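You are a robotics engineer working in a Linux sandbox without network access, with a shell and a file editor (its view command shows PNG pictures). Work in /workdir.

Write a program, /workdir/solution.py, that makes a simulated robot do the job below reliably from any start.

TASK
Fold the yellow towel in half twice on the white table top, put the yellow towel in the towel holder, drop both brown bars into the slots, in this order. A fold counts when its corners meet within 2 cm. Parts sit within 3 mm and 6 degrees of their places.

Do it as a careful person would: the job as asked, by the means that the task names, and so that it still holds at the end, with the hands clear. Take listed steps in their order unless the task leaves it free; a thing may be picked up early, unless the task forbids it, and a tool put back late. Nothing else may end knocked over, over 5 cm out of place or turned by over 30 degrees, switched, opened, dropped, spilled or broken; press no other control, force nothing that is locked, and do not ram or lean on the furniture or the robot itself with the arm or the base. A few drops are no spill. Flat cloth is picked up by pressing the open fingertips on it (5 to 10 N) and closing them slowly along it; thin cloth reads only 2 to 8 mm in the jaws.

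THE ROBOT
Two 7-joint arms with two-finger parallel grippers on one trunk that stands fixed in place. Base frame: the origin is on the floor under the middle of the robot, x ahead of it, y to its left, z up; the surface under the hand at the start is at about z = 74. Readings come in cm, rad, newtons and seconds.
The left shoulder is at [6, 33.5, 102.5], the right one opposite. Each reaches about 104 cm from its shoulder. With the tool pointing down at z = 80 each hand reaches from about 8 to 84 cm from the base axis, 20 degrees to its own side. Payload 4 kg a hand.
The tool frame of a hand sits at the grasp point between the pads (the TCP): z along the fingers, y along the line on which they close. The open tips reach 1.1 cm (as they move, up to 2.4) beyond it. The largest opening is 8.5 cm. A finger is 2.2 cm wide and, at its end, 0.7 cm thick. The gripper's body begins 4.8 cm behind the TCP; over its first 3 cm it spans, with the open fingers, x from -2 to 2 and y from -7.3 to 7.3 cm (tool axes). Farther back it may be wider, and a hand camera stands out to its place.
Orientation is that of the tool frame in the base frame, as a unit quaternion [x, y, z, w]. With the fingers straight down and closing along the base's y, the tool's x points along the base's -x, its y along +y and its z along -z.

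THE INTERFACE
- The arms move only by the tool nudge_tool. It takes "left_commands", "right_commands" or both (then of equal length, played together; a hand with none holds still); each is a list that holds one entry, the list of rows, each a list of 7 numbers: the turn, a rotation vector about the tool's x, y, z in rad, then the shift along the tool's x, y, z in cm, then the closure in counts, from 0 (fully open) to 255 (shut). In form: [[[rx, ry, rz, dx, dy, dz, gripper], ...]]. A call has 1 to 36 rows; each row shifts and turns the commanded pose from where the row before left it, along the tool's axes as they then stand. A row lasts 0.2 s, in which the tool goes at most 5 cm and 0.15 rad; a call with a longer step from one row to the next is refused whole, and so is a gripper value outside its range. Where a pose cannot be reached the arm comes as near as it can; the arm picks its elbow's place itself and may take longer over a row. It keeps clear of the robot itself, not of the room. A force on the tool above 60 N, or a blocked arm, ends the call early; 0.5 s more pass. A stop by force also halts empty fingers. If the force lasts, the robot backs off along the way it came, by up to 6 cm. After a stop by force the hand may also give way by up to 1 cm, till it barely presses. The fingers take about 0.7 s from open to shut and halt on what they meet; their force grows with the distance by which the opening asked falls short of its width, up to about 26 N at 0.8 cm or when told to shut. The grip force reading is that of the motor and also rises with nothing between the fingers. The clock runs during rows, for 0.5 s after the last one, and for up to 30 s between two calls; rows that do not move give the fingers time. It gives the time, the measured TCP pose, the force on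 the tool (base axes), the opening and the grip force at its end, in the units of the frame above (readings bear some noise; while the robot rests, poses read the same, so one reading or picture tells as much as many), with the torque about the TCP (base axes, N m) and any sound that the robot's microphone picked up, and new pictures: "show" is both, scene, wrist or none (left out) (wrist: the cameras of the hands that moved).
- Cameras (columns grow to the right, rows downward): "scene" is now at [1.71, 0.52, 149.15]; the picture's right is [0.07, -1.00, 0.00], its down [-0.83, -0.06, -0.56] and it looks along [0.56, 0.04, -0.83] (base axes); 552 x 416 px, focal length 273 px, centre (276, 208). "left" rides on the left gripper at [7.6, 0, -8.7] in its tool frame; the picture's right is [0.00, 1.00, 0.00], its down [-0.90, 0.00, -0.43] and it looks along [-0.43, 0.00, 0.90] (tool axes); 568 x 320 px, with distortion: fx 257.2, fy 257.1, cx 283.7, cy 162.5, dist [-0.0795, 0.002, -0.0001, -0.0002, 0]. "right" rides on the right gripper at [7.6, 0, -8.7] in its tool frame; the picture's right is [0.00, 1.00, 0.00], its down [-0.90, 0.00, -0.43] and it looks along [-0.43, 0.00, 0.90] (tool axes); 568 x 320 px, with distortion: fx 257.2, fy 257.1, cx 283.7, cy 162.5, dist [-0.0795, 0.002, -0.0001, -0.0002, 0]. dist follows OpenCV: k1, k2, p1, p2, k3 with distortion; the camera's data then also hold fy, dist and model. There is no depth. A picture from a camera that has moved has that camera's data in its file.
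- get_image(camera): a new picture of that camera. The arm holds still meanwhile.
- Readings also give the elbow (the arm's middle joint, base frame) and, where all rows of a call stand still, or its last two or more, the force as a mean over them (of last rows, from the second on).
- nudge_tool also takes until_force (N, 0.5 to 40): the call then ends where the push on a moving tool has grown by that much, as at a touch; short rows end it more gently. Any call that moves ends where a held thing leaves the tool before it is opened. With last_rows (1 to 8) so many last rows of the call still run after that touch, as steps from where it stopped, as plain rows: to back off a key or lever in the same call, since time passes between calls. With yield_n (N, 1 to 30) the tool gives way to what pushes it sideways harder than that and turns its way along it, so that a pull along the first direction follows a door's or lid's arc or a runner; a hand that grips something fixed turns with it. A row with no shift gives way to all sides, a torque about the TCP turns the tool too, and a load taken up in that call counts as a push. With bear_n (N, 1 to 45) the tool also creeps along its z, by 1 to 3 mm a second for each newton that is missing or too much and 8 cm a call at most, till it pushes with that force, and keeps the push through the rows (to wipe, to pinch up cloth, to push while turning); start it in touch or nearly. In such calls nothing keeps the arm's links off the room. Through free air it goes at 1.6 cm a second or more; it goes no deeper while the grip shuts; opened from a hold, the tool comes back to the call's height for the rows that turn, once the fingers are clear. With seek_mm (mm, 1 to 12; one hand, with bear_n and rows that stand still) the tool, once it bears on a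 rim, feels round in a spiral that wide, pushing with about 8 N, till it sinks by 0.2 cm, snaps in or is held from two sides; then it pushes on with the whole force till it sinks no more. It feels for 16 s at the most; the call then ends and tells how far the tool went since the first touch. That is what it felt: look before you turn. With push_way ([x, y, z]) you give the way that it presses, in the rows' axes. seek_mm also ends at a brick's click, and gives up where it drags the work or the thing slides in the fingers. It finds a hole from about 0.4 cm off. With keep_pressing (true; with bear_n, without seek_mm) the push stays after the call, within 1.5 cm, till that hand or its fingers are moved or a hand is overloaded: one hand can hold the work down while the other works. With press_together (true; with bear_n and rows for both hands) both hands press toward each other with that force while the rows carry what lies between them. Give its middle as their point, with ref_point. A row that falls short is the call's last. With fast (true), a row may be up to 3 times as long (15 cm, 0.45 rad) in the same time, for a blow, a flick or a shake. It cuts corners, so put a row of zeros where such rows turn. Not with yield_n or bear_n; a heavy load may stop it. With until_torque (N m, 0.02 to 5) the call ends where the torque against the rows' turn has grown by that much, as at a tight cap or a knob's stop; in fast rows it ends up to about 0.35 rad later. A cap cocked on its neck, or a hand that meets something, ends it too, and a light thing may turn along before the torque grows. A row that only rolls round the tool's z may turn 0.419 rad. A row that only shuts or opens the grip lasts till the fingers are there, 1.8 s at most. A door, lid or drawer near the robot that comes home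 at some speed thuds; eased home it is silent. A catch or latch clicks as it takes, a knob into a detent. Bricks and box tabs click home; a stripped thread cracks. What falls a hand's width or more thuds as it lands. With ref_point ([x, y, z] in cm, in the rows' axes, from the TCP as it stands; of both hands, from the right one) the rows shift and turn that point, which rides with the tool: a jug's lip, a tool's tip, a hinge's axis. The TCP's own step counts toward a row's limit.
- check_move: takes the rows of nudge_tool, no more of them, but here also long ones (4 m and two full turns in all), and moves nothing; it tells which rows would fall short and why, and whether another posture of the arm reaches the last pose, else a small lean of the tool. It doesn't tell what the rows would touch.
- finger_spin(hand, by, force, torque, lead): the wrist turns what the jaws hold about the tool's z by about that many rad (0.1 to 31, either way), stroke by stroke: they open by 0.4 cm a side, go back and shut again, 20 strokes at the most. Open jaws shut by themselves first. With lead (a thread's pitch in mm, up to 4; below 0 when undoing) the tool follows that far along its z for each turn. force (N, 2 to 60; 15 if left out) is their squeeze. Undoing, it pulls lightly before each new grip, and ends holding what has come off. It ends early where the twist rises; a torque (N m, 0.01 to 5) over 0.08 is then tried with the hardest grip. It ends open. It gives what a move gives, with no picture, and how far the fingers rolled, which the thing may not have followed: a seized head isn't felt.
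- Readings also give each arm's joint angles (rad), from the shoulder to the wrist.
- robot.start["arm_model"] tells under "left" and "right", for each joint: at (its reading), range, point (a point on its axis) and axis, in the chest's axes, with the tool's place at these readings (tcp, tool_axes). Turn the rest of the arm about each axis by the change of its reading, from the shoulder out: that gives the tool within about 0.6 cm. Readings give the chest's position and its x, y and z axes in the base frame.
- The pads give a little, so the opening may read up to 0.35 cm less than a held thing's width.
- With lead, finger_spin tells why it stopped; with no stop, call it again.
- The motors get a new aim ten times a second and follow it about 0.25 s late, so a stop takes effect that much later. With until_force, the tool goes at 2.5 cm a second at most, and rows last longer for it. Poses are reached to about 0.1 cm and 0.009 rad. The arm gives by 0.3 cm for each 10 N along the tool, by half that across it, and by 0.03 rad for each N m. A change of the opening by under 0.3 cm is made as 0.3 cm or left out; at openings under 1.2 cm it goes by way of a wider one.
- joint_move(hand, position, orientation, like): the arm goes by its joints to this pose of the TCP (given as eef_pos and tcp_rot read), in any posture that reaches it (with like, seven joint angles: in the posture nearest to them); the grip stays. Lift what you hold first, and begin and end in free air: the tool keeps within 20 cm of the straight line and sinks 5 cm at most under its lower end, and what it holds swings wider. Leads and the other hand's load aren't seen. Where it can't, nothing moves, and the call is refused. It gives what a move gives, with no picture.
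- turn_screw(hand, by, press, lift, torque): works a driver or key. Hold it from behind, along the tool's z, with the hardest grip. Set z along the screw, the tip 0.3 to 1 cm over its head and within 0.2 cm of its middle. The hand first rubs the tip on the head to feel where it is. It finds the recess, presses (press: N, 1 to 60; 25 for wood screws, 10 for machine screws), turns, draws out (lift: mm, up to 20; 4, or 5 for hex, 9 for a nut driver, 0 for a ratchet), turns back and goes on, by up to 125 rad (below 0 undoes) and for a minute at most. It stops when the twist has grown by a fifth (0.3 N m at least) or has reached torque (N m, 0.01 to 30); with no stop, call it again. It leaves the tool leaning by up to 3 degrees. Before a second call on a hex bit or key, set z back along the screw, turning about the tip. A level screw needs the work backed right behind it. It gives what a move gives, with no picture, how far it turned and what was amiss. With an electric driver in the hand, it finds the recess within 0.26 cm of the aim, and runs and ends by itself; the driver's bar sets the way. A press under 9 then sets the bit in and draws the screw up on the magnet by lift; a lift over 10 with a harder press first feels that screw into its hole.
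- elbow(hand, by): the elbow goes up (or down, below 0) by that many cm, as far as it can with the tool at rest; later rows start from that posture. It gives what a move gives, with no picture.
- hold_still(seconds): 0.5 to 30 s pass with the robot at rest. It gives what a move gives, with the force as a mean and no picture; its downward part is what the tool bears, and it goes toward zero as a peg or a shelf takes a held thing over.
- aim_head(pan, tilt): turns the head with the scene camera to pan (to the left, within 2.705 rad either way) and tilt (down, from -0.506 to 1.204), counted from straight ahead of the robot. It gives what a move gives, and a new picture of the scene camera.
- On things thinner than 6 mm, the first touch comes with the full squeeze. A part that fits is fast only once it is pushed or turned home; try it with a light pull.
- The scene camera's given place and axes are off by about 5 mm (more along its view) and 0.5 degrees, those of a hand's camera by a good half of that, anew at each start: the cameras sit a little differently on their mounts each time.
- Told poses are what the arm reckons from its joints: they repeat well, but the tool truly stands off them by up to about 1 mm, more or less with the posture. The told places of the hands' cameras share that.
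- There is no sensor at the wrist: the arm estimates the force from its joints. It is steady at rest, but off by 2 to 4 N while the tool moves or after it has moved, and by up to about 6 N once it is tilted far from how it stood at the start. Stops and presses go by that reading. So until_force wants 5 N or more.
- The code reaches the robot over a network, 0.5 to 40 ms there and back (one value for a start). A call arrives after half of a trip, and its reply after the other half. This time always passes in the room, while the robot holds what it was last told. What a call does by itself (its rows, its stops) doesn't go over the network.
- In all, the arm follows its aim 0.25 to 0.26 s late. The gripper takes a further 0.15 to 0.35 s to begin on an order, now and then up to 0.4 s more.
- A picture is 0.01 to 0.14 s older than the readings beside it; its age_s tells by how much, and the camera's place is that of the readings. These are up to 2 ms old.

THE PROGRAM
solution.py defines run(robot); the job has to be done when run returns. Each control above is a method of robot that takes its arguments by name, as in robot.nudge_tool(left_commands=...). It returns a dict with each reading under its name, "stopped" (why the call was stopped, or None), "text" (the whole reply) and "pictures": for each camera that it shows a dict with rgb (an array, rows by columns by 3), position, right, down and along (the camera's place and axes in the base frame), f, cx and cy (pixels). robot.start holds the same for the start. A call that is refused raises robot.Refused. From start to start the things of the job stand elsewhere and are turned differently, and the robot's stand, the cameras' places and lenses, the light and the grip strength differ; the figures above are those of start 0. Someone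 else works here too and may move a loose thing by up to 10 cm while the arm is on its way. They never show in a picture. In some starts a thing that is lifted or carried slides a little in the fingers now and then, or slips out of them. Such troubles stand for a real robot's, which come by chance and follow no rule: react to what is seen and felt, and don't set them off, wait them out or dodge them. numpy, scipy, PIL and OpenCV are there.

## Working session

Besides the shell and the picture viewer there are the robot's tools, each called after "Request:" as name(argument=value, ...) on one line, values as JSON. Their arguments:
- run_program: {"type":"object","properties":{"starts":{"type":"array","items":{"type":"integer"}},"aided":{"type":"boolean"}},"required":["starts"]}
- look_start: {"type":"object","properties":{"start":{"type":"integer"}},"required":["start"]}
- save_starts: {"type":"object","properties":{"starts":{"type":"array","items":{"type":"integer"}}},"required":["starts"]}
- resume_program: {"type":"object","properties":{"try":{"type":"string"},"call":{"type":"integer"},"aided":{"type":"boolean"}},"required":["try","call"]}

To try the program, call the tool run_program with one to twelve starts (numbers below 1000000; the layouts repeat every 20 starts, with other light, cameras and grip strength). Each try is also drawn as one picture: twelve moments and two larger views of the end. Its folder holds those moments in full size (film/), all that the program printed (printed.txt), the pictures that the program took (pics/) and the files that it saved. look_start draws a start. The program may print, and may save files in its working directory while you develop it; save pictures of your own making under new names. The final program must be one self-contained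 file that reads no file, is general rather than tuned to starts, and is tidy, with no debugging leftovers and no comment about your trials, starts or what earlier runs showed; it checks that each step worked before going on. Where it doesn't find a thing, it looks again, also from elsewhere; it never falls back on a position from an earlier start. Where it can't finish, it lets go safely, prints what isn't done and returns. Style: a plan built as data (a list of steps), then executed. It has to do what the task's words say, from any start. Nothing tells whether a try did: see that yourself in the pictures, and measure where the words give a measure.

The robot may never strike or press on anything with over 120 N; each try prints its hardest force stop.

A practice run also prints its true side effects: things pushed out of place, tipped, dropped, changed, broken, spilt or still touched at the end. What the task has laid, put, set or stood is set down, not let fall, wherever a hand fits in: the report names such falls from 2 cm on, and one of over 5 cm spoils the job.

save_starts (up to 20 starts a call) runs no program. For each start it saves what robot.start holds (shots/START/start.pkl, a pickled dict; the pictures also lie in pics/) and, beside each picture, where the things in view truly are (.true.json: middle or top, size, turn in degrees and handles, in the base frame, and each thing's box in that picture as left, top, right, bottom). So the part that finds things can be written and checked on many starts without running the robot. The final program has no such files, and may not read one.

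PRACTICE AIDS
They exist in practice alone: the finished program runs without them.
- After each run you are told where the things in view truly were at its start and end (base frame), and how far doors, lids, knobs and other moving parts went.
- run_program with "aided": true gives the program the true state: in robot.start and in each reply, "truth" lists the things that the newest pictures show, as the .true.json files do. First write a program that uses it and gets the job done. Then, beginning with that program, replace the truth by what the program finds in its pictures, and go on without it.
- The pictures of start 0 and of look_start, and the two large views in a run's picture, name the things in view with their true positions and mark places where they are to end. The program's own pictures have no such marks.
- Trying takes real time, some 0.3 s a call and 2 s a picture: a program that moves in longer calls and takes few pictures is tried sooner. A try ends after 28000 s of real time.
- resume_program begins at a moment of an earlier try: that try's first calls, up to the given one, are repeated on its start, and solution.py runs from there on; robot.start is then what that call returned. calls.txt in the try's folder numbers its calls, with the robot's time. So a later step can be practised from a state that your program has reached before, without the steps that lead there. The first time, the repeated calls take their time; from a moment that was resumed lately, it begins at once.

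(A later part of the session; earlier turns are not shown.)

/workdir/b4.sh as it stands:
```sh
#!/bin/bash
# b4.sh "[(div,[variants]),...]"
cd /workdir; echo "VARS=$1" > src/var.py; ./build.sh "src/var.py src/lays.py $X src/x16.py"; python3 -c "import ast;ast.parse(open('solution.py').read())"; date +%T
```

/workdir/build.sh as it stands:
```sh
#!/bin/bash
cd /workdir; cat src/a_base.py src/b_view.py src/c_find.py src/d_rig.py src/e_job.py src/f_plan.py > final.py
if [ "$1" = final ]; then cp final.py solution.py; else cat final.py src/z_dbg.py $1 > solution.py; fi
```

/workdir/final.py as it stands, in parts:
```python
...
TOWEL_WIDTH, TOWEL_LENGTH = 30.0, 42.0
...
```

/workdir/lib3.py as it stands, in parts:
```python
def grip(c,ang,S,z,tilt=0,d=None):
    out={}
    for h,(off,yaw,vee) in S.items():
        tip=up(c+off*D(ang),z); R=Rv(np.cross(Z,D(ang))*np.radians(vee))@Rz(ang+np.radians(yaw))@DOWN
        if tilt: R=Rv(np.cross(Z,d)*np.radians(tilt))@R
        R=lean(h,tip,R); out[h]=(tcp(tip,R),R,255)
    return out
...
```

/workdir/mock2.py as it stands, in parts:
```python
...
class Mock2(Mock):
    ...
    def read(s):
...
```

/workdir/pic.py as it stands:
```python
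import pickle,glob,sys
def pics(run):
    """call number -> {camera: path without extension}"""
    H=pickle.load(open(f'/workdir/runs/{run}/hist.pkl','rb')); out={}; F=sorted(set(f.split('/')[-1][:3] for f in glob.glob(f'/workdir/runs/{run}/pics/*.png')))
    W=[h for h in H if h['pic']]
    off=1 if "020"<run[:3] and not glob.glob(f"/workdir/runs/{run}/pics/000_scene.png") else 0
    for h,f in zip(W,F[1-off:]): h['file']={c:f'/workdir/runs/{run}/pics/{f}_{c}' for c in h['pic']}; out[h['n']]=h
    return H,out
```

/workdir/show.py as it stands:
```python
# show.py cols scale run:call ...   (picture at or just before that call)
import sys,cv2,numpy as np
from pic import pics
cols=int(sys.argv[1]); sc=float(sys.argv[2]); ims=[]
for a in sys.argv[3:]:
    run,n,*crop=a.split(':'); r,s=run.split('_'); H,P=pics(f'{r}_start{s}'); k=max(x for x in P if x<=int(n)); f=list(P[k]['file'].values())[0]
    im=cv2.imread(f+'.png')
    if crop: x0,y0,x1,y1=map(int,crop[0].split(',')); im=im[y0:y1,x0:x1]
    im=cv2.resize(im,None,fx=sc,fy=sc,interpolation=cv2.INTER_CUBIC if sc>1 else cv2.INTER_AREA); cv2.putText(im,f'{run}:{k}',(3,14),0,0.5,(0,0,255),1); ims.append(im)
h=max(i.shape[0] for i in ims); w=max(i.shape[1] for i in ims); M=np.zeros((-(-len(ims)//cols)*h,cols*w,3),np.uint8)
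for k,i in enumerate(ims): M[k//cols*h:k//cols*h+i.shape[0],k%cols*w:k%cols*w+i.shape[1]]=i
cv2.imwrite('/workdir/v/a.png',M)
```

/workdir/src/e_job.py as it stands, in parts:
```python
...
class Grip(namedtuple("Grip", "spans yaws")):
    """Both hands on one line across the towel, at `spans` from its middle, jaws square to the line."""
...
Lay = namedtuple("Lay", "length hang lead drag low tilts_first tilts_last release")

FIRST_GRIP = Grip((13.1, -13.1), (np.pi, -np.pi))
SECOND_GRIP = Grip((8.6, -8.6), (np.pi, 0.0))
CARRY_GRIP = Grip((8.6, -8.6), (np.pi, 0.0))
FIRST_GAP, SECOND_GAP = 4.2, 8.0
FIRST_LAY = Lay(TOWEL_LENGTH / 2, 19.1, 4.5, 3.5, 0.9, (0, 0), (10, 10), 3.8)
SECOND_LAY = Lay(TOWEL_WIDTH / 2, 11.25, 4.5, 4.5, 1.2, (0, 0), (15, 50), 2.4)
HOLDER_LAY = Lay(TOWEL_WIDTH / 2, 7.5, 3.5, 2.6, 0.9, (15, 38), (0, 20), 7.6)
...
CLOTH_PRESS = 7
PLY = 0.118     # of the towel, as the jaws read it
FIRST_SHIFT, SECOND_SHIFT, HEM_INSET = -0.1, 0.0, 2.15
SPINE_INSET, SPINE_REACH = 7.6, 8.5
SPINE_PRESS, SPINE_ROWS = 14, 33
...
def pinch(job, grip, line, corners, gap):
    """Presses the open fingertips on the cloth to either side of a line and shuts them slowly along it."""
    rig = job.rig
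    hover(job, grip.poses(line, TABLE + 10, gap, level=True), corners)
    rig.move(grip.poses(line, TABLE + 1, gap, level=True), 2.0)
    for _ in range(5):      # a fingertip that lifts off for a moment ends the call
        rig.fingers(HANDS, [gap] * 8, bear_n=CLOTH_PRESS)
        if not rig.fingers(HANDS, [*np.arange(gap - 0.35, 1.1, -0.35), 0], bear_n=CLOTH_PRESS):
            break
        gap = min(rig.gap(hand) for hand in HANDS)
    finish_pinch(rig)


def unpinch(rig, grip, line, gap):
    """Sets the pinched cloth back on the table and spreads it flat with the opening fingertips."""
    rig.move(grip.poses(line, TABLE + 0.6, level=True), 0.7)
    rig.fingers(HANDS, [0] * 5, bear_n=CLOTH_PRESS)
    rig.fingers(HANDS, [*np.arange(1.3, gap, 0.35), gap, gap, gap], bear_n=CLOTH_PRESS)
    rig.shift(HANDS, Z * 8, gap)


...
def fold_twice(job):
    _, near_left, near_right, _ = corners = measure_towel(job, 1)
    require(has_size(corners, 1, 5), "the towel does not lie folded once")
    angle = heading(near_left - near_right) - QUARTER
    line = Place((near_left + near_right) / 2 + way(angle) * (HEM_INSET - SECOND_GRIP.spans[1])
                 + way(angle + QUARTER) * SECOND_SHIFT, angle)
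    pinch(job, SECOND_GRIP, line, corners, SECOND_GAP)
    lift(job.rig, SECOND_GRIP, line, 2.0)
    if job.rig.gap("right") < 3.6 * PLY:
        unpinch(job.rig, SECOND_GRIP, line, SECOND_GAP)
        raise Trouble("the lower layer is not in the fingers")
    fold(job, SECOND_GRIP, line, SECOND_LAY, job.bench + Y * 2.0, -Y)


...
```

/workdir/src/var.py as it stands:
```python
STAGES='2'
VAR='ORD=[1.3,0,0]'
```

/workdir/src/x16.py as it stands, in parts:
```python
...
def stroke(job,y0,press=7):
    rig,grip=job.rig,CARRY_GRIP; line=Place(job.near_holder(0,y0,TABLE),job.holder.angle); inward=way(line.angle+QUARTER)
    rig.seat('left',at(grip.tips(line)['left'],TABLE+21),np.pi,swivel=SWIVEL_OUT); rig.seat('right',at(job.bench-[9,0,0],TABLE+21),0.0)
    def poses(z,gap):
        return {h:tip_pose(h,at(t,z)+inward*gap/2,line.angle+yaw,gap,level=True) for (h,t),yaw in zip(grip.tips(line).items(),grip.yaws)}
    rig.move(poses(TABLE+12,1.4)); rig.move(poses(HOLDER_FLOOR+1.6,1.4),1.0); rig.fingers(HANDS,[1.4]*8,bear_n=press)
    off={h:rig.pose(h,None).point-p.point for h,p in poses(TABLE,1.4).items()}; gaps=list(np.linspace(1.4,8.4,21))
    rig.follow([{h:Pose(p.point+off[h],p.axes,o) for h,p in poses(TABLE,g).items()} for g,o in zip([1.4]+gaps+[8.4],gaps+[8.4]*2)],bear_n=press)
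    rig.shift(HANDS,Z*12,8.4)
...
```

View /workdir/start0/pics/000_scene.png

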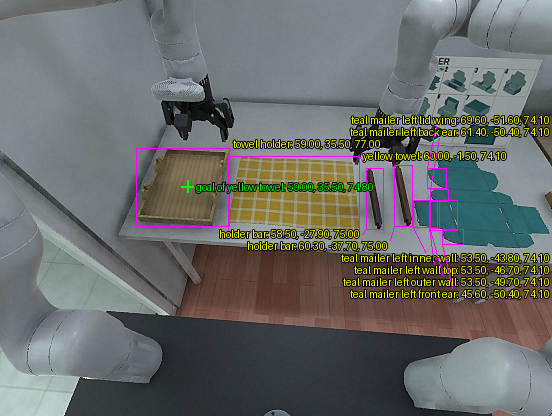

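```bash
cd /workdir && cat src/x8.py; cat t14.py; cat src/lays.py | cut -c1-300; for d in runs/0[3-5]*; do if grep -q "def fold_twice" $d/solution.py && [ $(grep -c "def fold_twice" $d/solution.py) -gt 1 ]; then echo "$d $(sed -n 2p $d/log.txt | cut -c1-130)"; grep " towel " $d/log.txt | tail -1 | cut -c1-150; fi; done | head -70
```

```text
D.update(ein=3.95,out=1.1,b=9.0,tilt=20,endz=1.0,over=0.,erel=5.0,hin=2.15,rows=26,hold=0.,stroke=0,span=8.6,s0=-1.5,s1=3.5,sz=1.0,dx=0.)
def peek(rig,w):
    rig.robot.get_image(camera='right'); c,d=spread(); log('   #%d'%SPY.n,w,f2(c[[3,2,1]]-c[0],1),'c0',f2(c[0],1),'top',TR['yellow towel'][0]['top_z'],'g',rig.gap('left'),rig.gap('right'))
def fold_twice(job):
    rig=job.rig; W=dict(D,**V.get(2,{})); grip=SECOND_GRIP._replace(hold=W['hold'],spans=(W['span'],-W['span']))
    far_left, near_left, near_right, far_right = corners = measure_towel(job, 1)
    angle = heading(far_right - near_right); u,n=way(angle),way(angle+QUARTER)
    start=near_right+u*(W['hin']-grip.spans[1])+n*W['ein']
    pinch_spine(job,grip,Place(start,angle),corners,W['ein']+W['out']); peek(rig,'shut')
    angle2=heading(far_left-near_left)
    end=near_left+way(angle2)*(W['hin']+W['dx']-grip.spans[1])-way(angle2+QUARTER)*(3.75-W['over'])
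    start=start-n*0.3
    def pose(s):
        k=(1-np.cos(np.pi*s))/2; t=W['tilt']*np.interp(s,[0,0.2,0.8,1],[0,-1,1,1])
        return grip.poses(Place(blend(start,end,k),blend(angle,angle2,k)),TABLE+blend(0.3,W['endz'],s)+W['b']*np.sin(np.pi*s),tilts=(t,t),toward=n)
    S=steps(W['rows']); 
    rig.follow([pose(s) for s in S[:5]]); peek(rig,'low')
    rig.follow([pose(s) for s in S[5:]]); peek(rig,'end')
    rig.fingers(HANDS,[1.9,W['erel']]); peek(rig,'open')
    def at_(d,z,g,t=0): return grip.poses(Place(end+way(angle2+QUARTER)*d,angle2),TABLE+z,g,tilts=(t,t),toward=n)
    if not W['stroke']: rig.shift(HANDS,Z*10,W['erel']); job.towel=job.towel+n*7.5; return
    rig.follow([at_(0,4.5,W['erel']),at_(W['s0'],4.5,0.01),at_(W['s0'],4.5,0.01),at_(W['s0'],4.5,0.01),at_(W['s0'],4.5,0.01)],1.5); peek(rig,'open')
    rig.follow([at_(W['s0'],W['sz'],0.01),at_(W['s1'],W['sz'],0.01)],0.5); peek(rig,'swept')
    rig.shift(HANDS,Z*10,0); job.towel=job.towel+n*7.5
def hover(job, poses, corners):
    job.rig.move(poses); log('   hover',cloth_areas(job.rig.look("left"), corners, 2.0))
import sys,pickle,glob,numpy as np
from scipy.spatial.transform import Rotation as Ro
def tw(R):
    t=[t for t in (R.get('truth') or []) if t['name']=='yellow towel' and 'own_corners' in t]
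    return np.array(t[0]['own_corners']) if t else None
def depth(g): return 2.4-5.715*(1-np.sqrt(1-(g/11.43-0.1045)**2))
def tip(R,hand):
    M=Ro.from_quat(R[hand+'_tcp_rot']).as_matrix(); return np.array(R[hand+'_eef_pos'])+M[:,2]*depth(R[hand+'_finger_gap']),M
def row(d,c,R,e):
    u=np.cross(c[0]-c[1]+c[3]-c[2],[0,0,1]); u[2]=0; u/=np.linalg.norm(u); n=np.cross([0,0,1],u)
    s=d[5:].ljust(12); top,bot=(c[0]+c[1])/2,(c[2]+c[3])/2
    p,M=tip(R,'right'); q,_=tip(R,'left')
    s+=' R lat top %5.2f bot %5.2f in top %.1f bot %.1f g%.2f | L lat %5.2f in %.1f g%.2f'%((p-top)@n,(p-bot)@n,(p-top)@u,(p-bot)@u,R['right_finger_gap'],(q-top)@n,(q-top)@u,R['left_finger_gap'])
    D=np.linalg.norm(e[:,None]-e[None],axis=2)
    s+=' | F1 %.1f %.1f => y(c3,c2,c1) %s M %.1f'%(np.linalg.norm(c[0]-c[3]),np.linalg.norm(c[1]-c[2]),np.round((e[[3,2,1]]-e[0])[:,1],1),D.max())
    print(s)
for run in (sys.argv[1:] if __name__=="__main__" else []):
  for d in sorted(glob.glob(f'runs/{run}_start*'),key=lambda d:int(d.split('start')[1])):
    try: H=pickle.load(open(d+'/hist.pkl','rb'))
    except Exception as e: continue
    if isinstance(H[0],tuple):
        i=[k for k,h in enumerate(H) if h[0]=='closed']
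        if len(i)<2: continue
        i=i[1]; e=[h[1] for h in H[i:] if h[0]=='F2 up']
        if e: row(d,tw(H[i-1][1]),H[i][1],tw(e[0]))
        continue
    for i,h in enumerate(H):
        k=h.get('kw',{}); R=h['r']
        if k.get('bear_n') and 'left_commands' in k and 'right_commands' in k and ('again' in h.get('tag','') or 'twice' in h.get('tag','') or 'second' in h.get('tag','')):
            g=[r[6] for r in k['left_commands'][0]]
            if g[-1]>250 and g[0]<250:
                c=[tw(x['r']) for x in H[:i] if tw(x['r']) is not None and x.get('pic')][-1]
                e=[tw(x['r']) for x in H[i+6:] if tw(x['r']) is not None and x.get('pic')]
                e=[x for x in e if x[:,2].max()<76]
                row(d,c,R,e[0]); break
LAYS={0: [74.6, 19.3, 45.4, -22.1, 58.5, -27.9], 1: [56.6, 17.5, 30.0, -25.7, 51.8, -33.0], 2: [54.6, 19.3, 25.4, -22.1, 54.0, -26.9], 3: [71.4, 27.3, 50.2, -18.8, 55.6, -23.9], 4: [59.7, 14.3, 30.3, -27.1, 41.3, -28.9], 5: [64.7, 24.3, 35.3, -17.1, 42.3, -20.3], 6: [64.6, 19.3, 35.4, -22.1, 43.8, -
def layout(robot):
    T=robot.start['truth']; t=[t for t in T if t['name']=='yellow towel'][0]; k=np.r_[t['own_corners'][0][:2],t['own_corners'][2][:2]]; B=[t['centre'] for t in T if t['name']=='holder bar' and 'centre' in t]
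    return min(LAYS,key=lambda s:np.linalg.norm(k-LAYS[s][:4])+0.3*min([apart(b,LAYS[s][4:]) for b in B] or [0]))
runs/035_start24 VAR {2: {}}
trouble the towel has been moved
runs/036_start24 VAR {2: {}}
 #26 towel sides [20.0,14.8,21.2,13.9] mid-err [0.1,-0.0] own [[0.3,-0.5,-0.2],[1.7,-1.6,1.8],[0.5,-0.9,1.7]] F1 0.6 1.4 M 2.9 top 76.1
runs/037_start24 VAR {2: {'dx': -0.5}}
 #30 towel sides [21.2,15.2,20.9,14.8] mid-err [-0.0,-0.1] own [[0.3,-0.5,-0.2],[0.4,-1.1,1.4],[-0.5,-0.8,1.7]] F1 0.6 1.0 M 2.1 top 76.0
runs/038_start30 VAR {2: {'dx': -0.5}}
 #4 towel sides [19.9,29.7,20.8,29.7] mid-err [-0.1,-0.0] own [[0.3,0.0,-0.1],[0.7,-29.5,-0.1],[0.2,-30.0,0.1]] F1 0.3 0.7 M 30.0 top 75.2
runs/039_start24 VAR {2: {'dx': -0.3, 'hold': 0.48, 'erel': 4.0, 'tilt': 15}}
 #26 towel sides [20.8,14.4,21.0,14.2] mid-err [0.1,0.1] own [[0.4,-0.6,-0.2],[0.9,-2.0,1.8],[0.0,-1.2,1.8]] F1 0.7 1.2 M 2.8 top 76.1
runs/040_start24 VAR {1: {}}
 #26 towel sides [28.8,41.0,29.9,40.9] mid-err [0.1,0.3] own [[-0.4,-40.6,0.0],[-29.7,-40.1,0.0],[-29.6,0.3,0.0]] F1 40.6 40.4 M 50.3 top 75.1
```

```bash
cd /workdir && python3 t17.py 029 061 | grep -v "^    T \|stop" | cut -c1-140; python3 show.py 2 1.6 067_68:55:100,60,470,320 067_68:60:100,60,470,320 067_65:56:100,60,470,320 067_65:61:100,60,470,320
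```

```text
029_start20 VAR 0 3.9
    F1 lat R  0.09 L -0.10 in 1.7 1.2 g0.44/0.29 take [2.0 1.5 1.9 1.4] far [0.6 0.0] near [0.5 0.4] skew 0.2
    F2 lat R  0.26/ 0.06 L  0.26 in 2.5/1.9 g0.40/0.44 take [1.5 1.8 1.7 1.4] y [-0.2 -0.3 -0.8] x [0.4 0.6 0.2] M 1.1
029_start21 VAR 1 5.8
    F1 lat R -0.18 L -0.14 in 1.5 1.6 g0.28/0.28 take [1.8 1.6 1.7 1.6] far [0.3 -0.1] near [0.5 0.4] skew 0.0
    F2 lat R -0.00/-0.15 L -0.00 in 2.4/2.0 g0.37/0.39 take [1.5 1.9 1.8 1.3] y [-0.1 -0.4 -1.3] x [0.2 0.4 0.0] M 1.4
029_start22 VAR 2 7.6
    F1 lat R -0.04 L -0.09 in 1.3 1.8 g0.45/0.35 take [1.7 1.6 1.9 1.7] far [0.2 -0.1] near [0.6 0.4] skew -0.1
    F2 lat R  0.11/-0.04 L  0.11 in 2.1/1.7 g0.38/0.45 take [1.7 1.8 1.6 1.5] y [-0.3 -0.3 -1.1] x [0.1 0.5 0.0] M 1.2
029_start23 VAR 3 3.9
    F1 lat R -0.07 L -0.15 in 1.5 1.4 g0.27/0.27 take [2.0 1.5 1.7 1.6] far [0.6 -0.1] near [0.5 0.3] skew 0.2
    F2 lat R -0.02/-0.12 L -0.02 in 2.3/1.8 g0.32/0.44 take [1.6 1.7 1.7 1.5] y [-0.3 -0.4 -1.1] x [0.4 0.6 0.1] M 1.3
029_start24 VAR 4 5.8
    F1 lat R -0.08 L -0.04 in 1.5 1.5 g0.27/0.27 take [1.8 1.7 2.7 1.7] far [0.4 -0.6] near [1.1 -0.2] skew 0.0
    F2 lat R -0.25/ 0.14 L -0.25 in 2.2/1.4 g0.27/0.24 take [1.7 1.7 0.6 0.4] y [1.3 -3.8 -0.1] x [21.4 9.9 0.4] M 21.4
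029_start25 VAR 5 7.6
    F1 lat R -0.01 L -0.08 in 1.5 1.5 g0.33/0.33 take [1.7 1.6 2.5 1.7] far [0.3 -0.4] near [0.7 0.0] skew 0.4
    F2 lat R  0.03/ 0.24 L  0.03 in 2.2/1.7 g0.39/0.39 take [1.5 2.0 2.0 1.3] y [0.1 -0.1 -2.4] x [0.3 0.7 -0.2] M 2.6
029_start26 VAR 6 3.9
    F1 lat R -0.16 L -0.17 in 1.5 1.6 g0.24/0.27 take [1.8 1.6 1.7 1.7] far [0.4 -0.1] near [0.6 0.4] skew -0.1
    F2 lat R  0.04/-0.11 L  0.04 in 2.4/1.9 g0.43/0.41 take [1.6 1.7 1.6 1.5] y [-0.2 -0.3 -1.2] x [0.4 0.5 0.0] M 1.3
029_start27 VAR 7 5.8
    F1 lat R -0.07 L -0.14 in 1.4 1.4 g0.37/0.30 take [2.1 1.5 1.8 1.4] far [0.7 0.0] near [0.6 0.2] skew -0.1
    F2 lat R  0.11/ 0.00 L  0.11 in 2.1/1.4 g0.33/0.41 take [1.6 1.7 1.7 1.5] y [-0.1 -0.2 -0.8] x [1.0 0.6 0.2] M 1.1
029_start28 VAR 8 7.6
    F1 lat R -0.17 L -0.10 in 1.6 1.4 g0.33/0.29 take [1.7 1.6 1.7 1.7] far [0.4 -0.3] near [0.8 0.2] skew 0.1
    F2 lat R  0.00/ 0.05 L  0.00 in 2.2/1.6 g0.29/0.44 take [1.5 1.7 1.7 1.3] y [-0.1 -0.3 -0.6] x [0.6 0.3 0.1] M 0.8
029_start29 VAR 9 3.9
    F1 lat R -0.09 L -0.29 in 1.6 1.5 g0.28/0.28 take [1.9 1.6 2.5 1.7] far [0.3 -0.5] near [1.2 -0.2] skew 0.3
    F2 lat R -0.15/ 0.20 L -0.15 in 2.2/1.4 g0.28/0.33 take [1.6 2.0 2.1 1.3] y [0.1 -2.9 -4.6] x [0.2 0.7 -0.1] M 4.7
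029_start30 VAR 10 5.8
    F1 lat R -0.11 L -0.21 in 1.6 1.6 g0.28/0.28 take [1.8 1.6 1.7 1.6] far [0.3 0.0] near [0.5 0.5] skew 0.2
    F2 lat R -0.01/-0.26 L -0.01 in 2.2/1.8 g0.28/0.24 take [1.7 1.8 1.5 1.2] y [0.5 -26.3 -26.5] x [0.5 0.1 -0.2] M 27.0
029_start31 VAR 11 7.6
    F1 lat R  0.05 L  0.14 in 1.3 1.6 g0.28/0.28 take [1.6 1.5 1.8 1.8] far [0.4 -0.1] near [0.4 0.3] skew 0.0
    F2 lat R  0.03/-0.07 L  0.03 in 2.0/1.6 g0.44/0.39 take [1.7 1.7 1.7 1.5] y [-0.1 -0.3 -0.9] x [0.2 0.4 0.0] M 1.1
061_start32 VAR pass
    F1 lat R -0.03 L -0.04 in 1.3 1.5 g0.23/0.32 take [1.7 1.6 1.9 1.7] far [0.4 0.0] near [0.4 0.5] skew 0.1
    F2 lat R  0.14/-0.11 L  0.14 in 2.3/1.9 g0.32/0.48 take [3.1 3.3 3.1 3.0] y [0.2 -0.5 -1.3] x [0.2 0.2 -0.2] M 1.6
061_start33 VAR pass
    F1 lat R -0.17 L -0.12 in 1.5 1.4 g0.23/0.47 take [2.0 1.5 1.8 1.6] far [0.7 0.0] near [0.5 0.3] skew -0.2
    F2 lat R  0.04/-0.12 L  0.04 in 2.1/1.5 g0.47/0.52 take [3.2 3.2 3.1 2.4] y [1.5 0.1 -1.2] x [3.7 0.9 0.1] M 4.5
061_start34 VAR FIRST_GAP=8.0; FIRST_LAY=FIRST_LAY._replace(hang=17.2,tilts_last=(30,30),low=1.2,release=2.4)
    F1 lat R -0.32 L -0.20 in 1.4 1.5 g0.39/0.48 take [3.9 3.5 4.2 3.7] far [0.4 -0.9] near [1.2 -0.6] skew 1.0
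061_start35 VAR FIRST_GAP=8.0; FIRST_LAY=FIRST_LAY._replace(hang=17.2,tilts_last=(30,30),low=1.2,release=2.4)
    F1 lat R  0.05 L  0.02 in 1.4 1.7 g0.40/0.43 take [3.8 3.3 4.4 3.8] far [0.3 -0.2] near [0.5 0.1] skew 0.4
    F2 lat R -0.02/ 0.04 L -0.02 in 2.0/1.6 g0.20/0.65 take [3.0 3.7 3.4 2.9] y [0.1 -0.4 -1.3] x [0.3 0.2 -0.2] M 1.5
061_start36 VAR pass
    F1 lat R -0.29 L -0.24 in 1.4 1.6 g0.50/0.25 take [1.8 1.6 1.7 1.6] far [0.3 -0.1] near [0.6 0.4] skew 0.0
    F2 lat R  0.14/-0.01 L  0.14 in 2.2/1.8 g0.61/0.47 take [3.0 3.2 3.1 2.7] y [0.1 -0.2 -1.0] x [0.2 0.7 0.2] M 1.1
061_start37 VAR FIRST_GAP=8.0; FIRST_LAY=FIRST_LAY._replace(hang=17.2,tilts_last=(30,30),low=1.2,release=2.4)
    F1 lat R  0.11 L -0.09 in 1.6 1.4 g0.44/0.44 take [4.7 3.5 4.2 3.6] far [1.7 -0.2] near [1.5 0.1] skew -1.2
061_start38 VAR pass
    F1 lat R -0.21 L -0.03 in 1.4 1.6 g0.24/0.24 take [1.7 1.6 1.8 1.6] far [0.5 0.0] near [0.5 0.5] skew 0.2
    F2 lat R  0.16/-0.09 L  0.16 in 2.1/1.6 g0.53/0.59 take [2.9 3.3 3.3 2.8] y [0.4 -0.1 -0.7] x [0.6 0.8 0.3] M 1.2
061_start39 VAR FIRST_GAP=8.0; FIRST_LAY=FIRST_LAY._replace(hang=17.2,tilts_last=(30,30),low=1.2,release=2.4)
    F1 lat R -0.04 L -0.02 in 1.5 1.5 g0.39/0.39 take [3.4 4.0 3.6 3.3] far [0.3 -0.2] near [0.9 0.2] skew 0.2
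    F2 lat R  0.12/ 0.12 L  0.12 in 2.2/1.6 g0.48/0.53 take [3.0 3.2 3.2 2.9] y [0.1 -0.5 -1.3] x [0.7 1.5 0.7] M 1.6
061_start44 VAR FIRST_GAP=8.0; FIRST_LAY=FIRST_LAY._replace(hang=17.2,tilts_last=(30,30),low=1.2,release=2.4)
    F1 lat R -0.15 L -0.23 in 1.4 1.5 g0.48/0.38 take [3.7 3.4 3.9 3.8] far [2.1 -1.9] near [0.5 -0.1] skew -0.9
061_start45 VAR pass
    F1 lat R -0.01 L  0.10 in 1.6 1.5 g0.25/0.25 take [1.7 1.7 2.4 1.7] far [0.9 0.4] near [0.3 0.7] skew 1.7
    F2 lat R  0.40/-0.12 L  0.40 in 2.4/1.8 g0.43/0.76 take [3.5 3.4 3.2 3.1] y [1.3 1.2 0.5] x [1.1 0.7 0.1] M 1.7
061_start49 VAR pass
    F1 lat R -0.01 L -0.07 in 1.6 1.4 g0.23/0.23 take [1.8 1.5 1.8 1.7] far [0.5 0.0] near [0.3 0.3] skew 0.1
    F2 lat R  0.20/ 0.05 L  0.20 in 2.4/2.0 g0.47/0.47 take [3.2 3.2 3.2 3.0] y [2.7 -0.2 -0.8] x [2.2 0.5 0.2] M 4.0
061_start50 VAR pass
    F1 lat R  0.01 L -0.08 in 1.5 1.6 g0.25/0.47 take [1.8 1.7 2.5 1.6] far [0.5 -1.4] near [1.7 -0.9] skew -0.2
    F2 lat R  0.12/ 1.26 L  0.12 in 2.1/1.0 g0.35/1.07 take [3.2 3.3 3.4 2.8] y [-0.4 -0.2 -0.2] x [1.1 1.9 0.4] M 2.6
```

View /workdir/v/a.png

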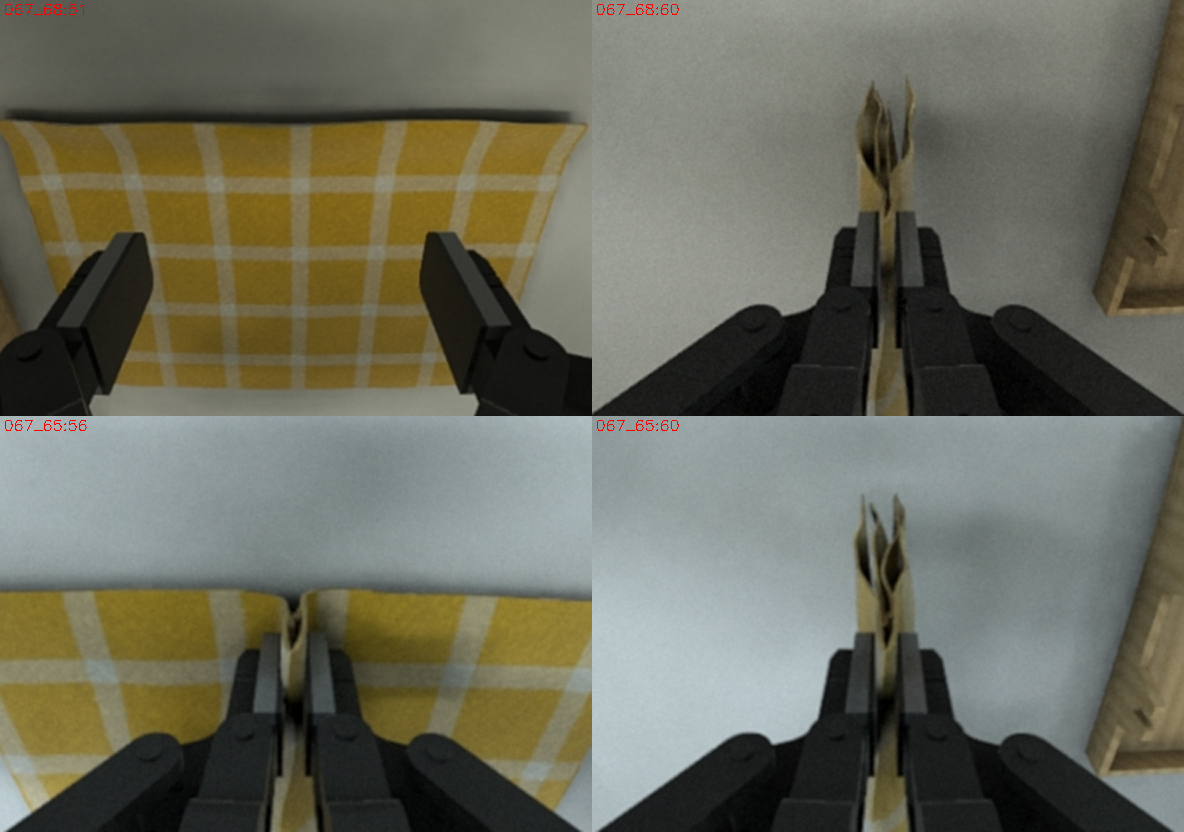

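```bash
cd /workdir && grep -n "_LAY\|_GRIP\|_GAP\|CLOTH_PRESS\|_SHIFT\|INSET" runs/029_start20/solution.py | head -40; sed -n '/^def pinch(/,/^def pinch_spine/p;/^def lay_path/,/^def fold_once/p' runs/029_start20/solution.py | head -120; tail -12 runs/029_start20/solution.py
```

```text
631:FIRST_GRIP = Grip((13.1, -13.1), (np.pi, -np.pi), 0.0)
632:SECOND_GRIP = Grip((8.6, -8.6), (np.pi, 0.0), 0.0)
633:CARRY_GRIP = Grip((8.6, -8.6), (np.pi, 0.0), 0.0)
634:FIRST_LAY = Lay(TOWEL_LENGTH / 2, 19.1, 4.5, 3.5, (0, 0), (10, 10))
635:SECOND_LAY = Lay(TOWEL_WIDTH / 2, 13.1, 4.5, 4.5, (0, 0), (10, 25))
636:HOLDER_LAY = Lay(TOWEL_WIDTH / 2, 11.25, 3.5, 1.0, (15, 38), (0, 20))
638:CLOTH_PRESS = 7
639:FIRST_GAP, FIRST_SHIFT = 4.2, -0.1
640:SECOND_GAP, SECOND_SHIFT, HEM_INSET = 4.3, 0.0, 2.15
641:SPINE_INSET, SPINE_REACH = 4.3, 5.2
696:    rig.fingers(HANDS, [gap] * 8, bear_n=CLOTH_PRESS)
697:    rig.fingers(HANDS, [*blend(gap, 1.2, steps(5)), grip.hold], bear_n=CLOTH_PRESS)
717:    rig.fingers(HANDS, [reach] * 8, bear_n=CLOTH_PRESS)
722:                for gap, order in zip(gaps + [1.0] * 3, gaps[1:] + [grip.hold] * 4)], bear_n=CLOTH_PRESS)
774:    line = Place(job.towel + way(angle + QUARTER) * FIRST_SHIFT, angle)
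775:    pinch(job, FIRST_GRIP, line, corners, FIRST_GAP)
776:    fold(job, FIRST_GRIP, line, FIRST_LAY, job.bench, X)
783:    line = Place((near_left + near_right) / 2 + way(angle) * (HEM_INSET - SECOND_GRIP.spans[1])
784:                 + way(angle + QUARTER) * SECOND_SHIFT, angle)
785:    pinch(job, SECOND_GRIP, line, corners, SECOND_GAP)
786:    fold(job, SECOND_GRIP, line, SECOND_LAY, job.bench + Y * 2.0, -Y)
801:    rig, grip, lay = job.rig, CARRY_GRIP, HOLDER_LAY
805:    line = Place(near_right + way(angle) * (HEM_INSET - grip.spans[1]) + way(angle + QUARTER) * SPINE_INSET, angle)
823:BAR_GRIP_HEIGHT = 0.4       # of the fingertips over the bar's underside
834:    tip = bar.middle + turn(Z * bar.angle) @ [-back, aside, BAR_GRIP_HEIGHT + rise]
1016:    if rig.tip("left")[2] > SLOT_BOTTOM + BAR_GRIP_HEIGHT + 0.7:
1152:    global SPINE_INSET,SPINE_REACH,HOLDER_LAY
1153:    k=layout(robot); SPINE_INSET,cells=[(3.9,2),(5.8,3),(7.6,4)][k%3]; SPINE_REACH=min(8.5,SPINE_INSET+1.0)
1154:    HOLDER_LAY=HOLDER_LAY._replace(hang=15-1.875*cells,release=max(3.8,SPINE_INSET),drag=1.0+0.8*(cells-2)); log('VAR',k,SPINE_INSET)
def pinch(job, grip, line, corners, gap):
    """Presses the open fingertips on the cloth to either side of a line and shuts them along it."""
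    rig = job.rig
    hover(job, grip.poses(line, TABLE + 10, gap, level=True), corners)
    rig.move(grip.poses(line, TABLE + 1, gap, level=True), 2.0)
    rig.fingers(HANDS, [gap] * 8, bear_n=CLOTH_PRESS)
    rig.fingers(HANDS, [*blend(gap, 1.2, steps(5)), grip.hold], bear_n=CLOTH_PRESS)
    finish_pinch(rig, grip)


def pinch_spine(job, grip, line, corners, reach):
def lay_path(lay, goal, toward):
    """Fingertip places that land the hanging towel's hem, unroll the rest from there and pull it straight."""
    high, low = 3.2, 0.9
    runs = np.cumsum([0, lay.lead, 1.05 * (lay.hang - 0.8 - high), lay.drag, high - low])
    heights = [lay.hang + 2.2, lay.hang - 0.8, high, high, low]
    start = goal + toward * (lay.hang - lay.length / 2 - runs[-1])
    return [(start + toward * run + Z * np.interp(run, runs, heights), run / runs[-1])
            for run in np.unique(np.r_[np.linspace(0, runs[-1], int(runs[-1] / 0.9)), runs].round(2))]


def swing(rig, grip, line, goal, tilts_from, tilts_to, toward):
    """Carries the hanging towel, at its height, to another line."""
    z = line.middle[2]
    rig.follow([grip.poses(Place(blend(line.middle, goal.middle, s), blend(line.angle, goal.angle, s)), z,
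                           tilts=blend(np.array(tilts_from), np.array(tilts_to), s), toward=toward) for s in eased(18)])
    require_cloth(rig)
    return Place(at(goal.middle, z), goal.angle)


def lay_down(rig, grip, line, lay, goal, toward):
    """Carries the hanging towel on and lays it flat, with its middle at the goal and its fold foremost."""
    path = lay_path(lay, goal, toward)
    line = swing(rig, grip, line, Place(path[0][0], heading(toward) + QUARTER), lay.tilts_first, lay.tilts_first, toward)
    first, last = np.array(lay.tilts_first), np.array(lay.tilts_last)
    lead_in = [(blend(line.middle, path[0][0], share), 0) for share in steps(4)]
    rig.follow([grip.poses(Place(point, line.angle), point[2], tilts=blend(first, last, share ** 2), toward=toward)
                for point, share in lead_in + path])
    rig.fingers(HANDS, [1.9, lay.release])
    rig.shift(HANDS, Z * 10, lay.release)


def fold(job, grip, line, lay, goal, toward):
    """Lifts the towel by its pinched middle, so that the halves hang together, and lays them down."""
    job.towel = goal
    lay_down(job.rig, grip, lift(job.rig, grip, line, lay.hang + 4.7), lay, goal, toward)


def fold_once(job):
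        robot.get_image(camera='right'); robot.aim_head(pan=2.0,tilt=-0.4)
    except Exception as e: log('end',e)
LAYS={0: [74.6, 19.3, 45.4, -22.1, 58.5, -27.9], 1: [56.6, 17.5, 30.0, -25.7, 51.8, -33.0], 2: [54.6, 19.3, 25.4, -22.1, 54.0, -26.9], 3: [71.4, 27.3, 50.2, -18.8, 55.6, -23.9], 4: [59.7, 14.3, 30.3, -27.1, 41.3, -28.9], 5: [64.7, 24.3, 35.3, -17.1, 42.3, -20.3], 6: [64.6, 19.3, 35.4, -22.1, 43.8, -25.8], 7: [68.9, 9.9, 38.4, -30.7, 57.7, -40.4], 8: [59.6, 14.3, 30.4, -27.1, 45.9, -32.8], 9: [57.6, 16.0, 28.4, -25.6, 38.5, -34.3], 10: [62.6, 11.5, 36.0, -31.7, 46.4, -37.8], 11: [69.6, 19.3, 40.4, -22.1, 62.4, -27.2], 12: [69.7, 24.3, 40.3, -17.1, 62.2, -23.7], 13: [71.3, 14.7, 39.0, -24.5, 43.9, -32.1], 14: [72.2, 17.6, 37.9, -19.8, 47.3, -28.1], 15: [68.4, 27.3, 39.2, -14.1, 49.8, -19.5], 16: [58.2, 20.9, 28.8, -20.4, 53.2, -25.1], 17: [61.2, 22.3, 41.8, -24.5, 52.3, -28.3], 18: [54.9, 24.1, 21.5, -14.0, 48.7, -23.0], 19: [64.4, 14.3, 38.6, -29.4, 63.5, -36.1]}
def layout(robot):
    T=robot.start['truth']; t=[t for t in T if t['name']=='yellow towel'][0]; k=np.r_[t['own_corners'][0][:2],t['own_corners'][2][:2]]; B=[t['centre'] for t in T if t['name']=='holder bar' and 'centre' in t]
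    return min(LAYS,key=lambda s:np.linalg.norm(k-LAYS[s][:4])+0.3*min([apart(b,LAYS[s][4:]) for b in B] or [0]))
_run2=run
def run(robot):
    global SPINE_INSET,SPINE_REACH,HOLDER_LAY
    k=layout(robot); SPINE_INSET,cells=[(3.9,2),(5.8,3),(7.6,4)][k%3]; SPINE_REACH=min(8.5,SPINE_INSET+1.0)
    HOLDER_LAY=HOLDER_LAY._replace(hang=15-1.875*cells,release=max(3.8,SPINE_INSET),drag=1.0+0.8*(cells-2)); log('VAR',k,SPINE_INSET)
    _run2(robot)
```

```bash
cd /workdir && cp src/e_job.py src/e_job_wide.py && python3 - <<'E'
import re
s=open('src/e_job.py').read()
s=s.replace("FIRST_GRIP = Grip((13.1, -13.1), (np.pi, -np.pi))","FIRST_GRIP = Grip((13.1, -13.7), (np.pi, -np.pi))")
s=s.replace("FIRST_GAP, SECOND_GAP = 4.2, 8.0","FIRST_GAP, SECOND_GAP = 4.2, 4.3")
s=s.replace("SECOND_LAY = Lay(TOWEL_WIDTH / 2, 11.25, 4.5, 4.5, 1.2, (0, 0), (15, 50), 2.4)","SECOND_LAY = Lay(TOWEL_WIDTH / 2, 13.1, 4.5, 4.5, 0.9, (0, 0), (10, 25), 3.8)")
s=s.replace("CLOTH_PRESS = 7\n","FIRST_PRESS, SECOND_PRESS = 7, 7\nCLOSING_STEP = 0.6\n")
s=s.replace("FIRST_SHIFT, SECOND_SHIFT, HEM_INSET = -0.1, 0.0, 2.15","FIRST_SHIFT, SECOND_SHIFT, HEM_DISTANCE = -0.1, 0.0, 10.75")
s=s.replace("SPINE_INSET, SPINE_REACH = 7.6, 8.5","SPINE_INSET, SPINE_REACH = 8.1, 8.5")
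s=s.replace("def pinch(job, grip, line, corners, gap):","def pinch(job, grip, line, corners, gap, press):")
s=s.replace("def unpinch(rig, grip, line, gap):","def unpinch(rig, grip, line, gap, press):")
s=s.replace("np.arange(gap - 0.35, 1.1, -0.35)","np.arange(gap - CLOSING_STEP, 1.1, -CLOSING_STEP)")
s=s.replace("bear_n=CLOTH_PRESS","bear_n=press")
s=s.replace("corners, FIRST_GAP)","corners, FIRST_GAP, FIRST_PRESS)").replace("corners, SECOND_GAP)","corners, SECOND_GAP, SECOND_PRESS)").replace("line, SECOND_GAP)","line, SECOND_GAP, SECOND_PRESS)")
s=s.replace("(HEM_INSET - SECOND_GRIP.spans[1])","HEM_DISTANCE").replace("(HEM_INSET - grip.spans[1])","HEM_DISTANCE")
s=s.replace("< 3.6 * PLY","< 2.9 * PLY")
open('src/e_job.py','w').write(s)
E
./b4.sh "[(1,['SECOND_PRESS=7','SECOND_PRESS=12']),(2,['SECOND_GRIP=Grip((8.6,-9.55),(np.pi,0))','pass','SECOND_GRIP=Grip((8.6,-7.65),(np.pi,0))'])]"
```

```text
23:59:08
```

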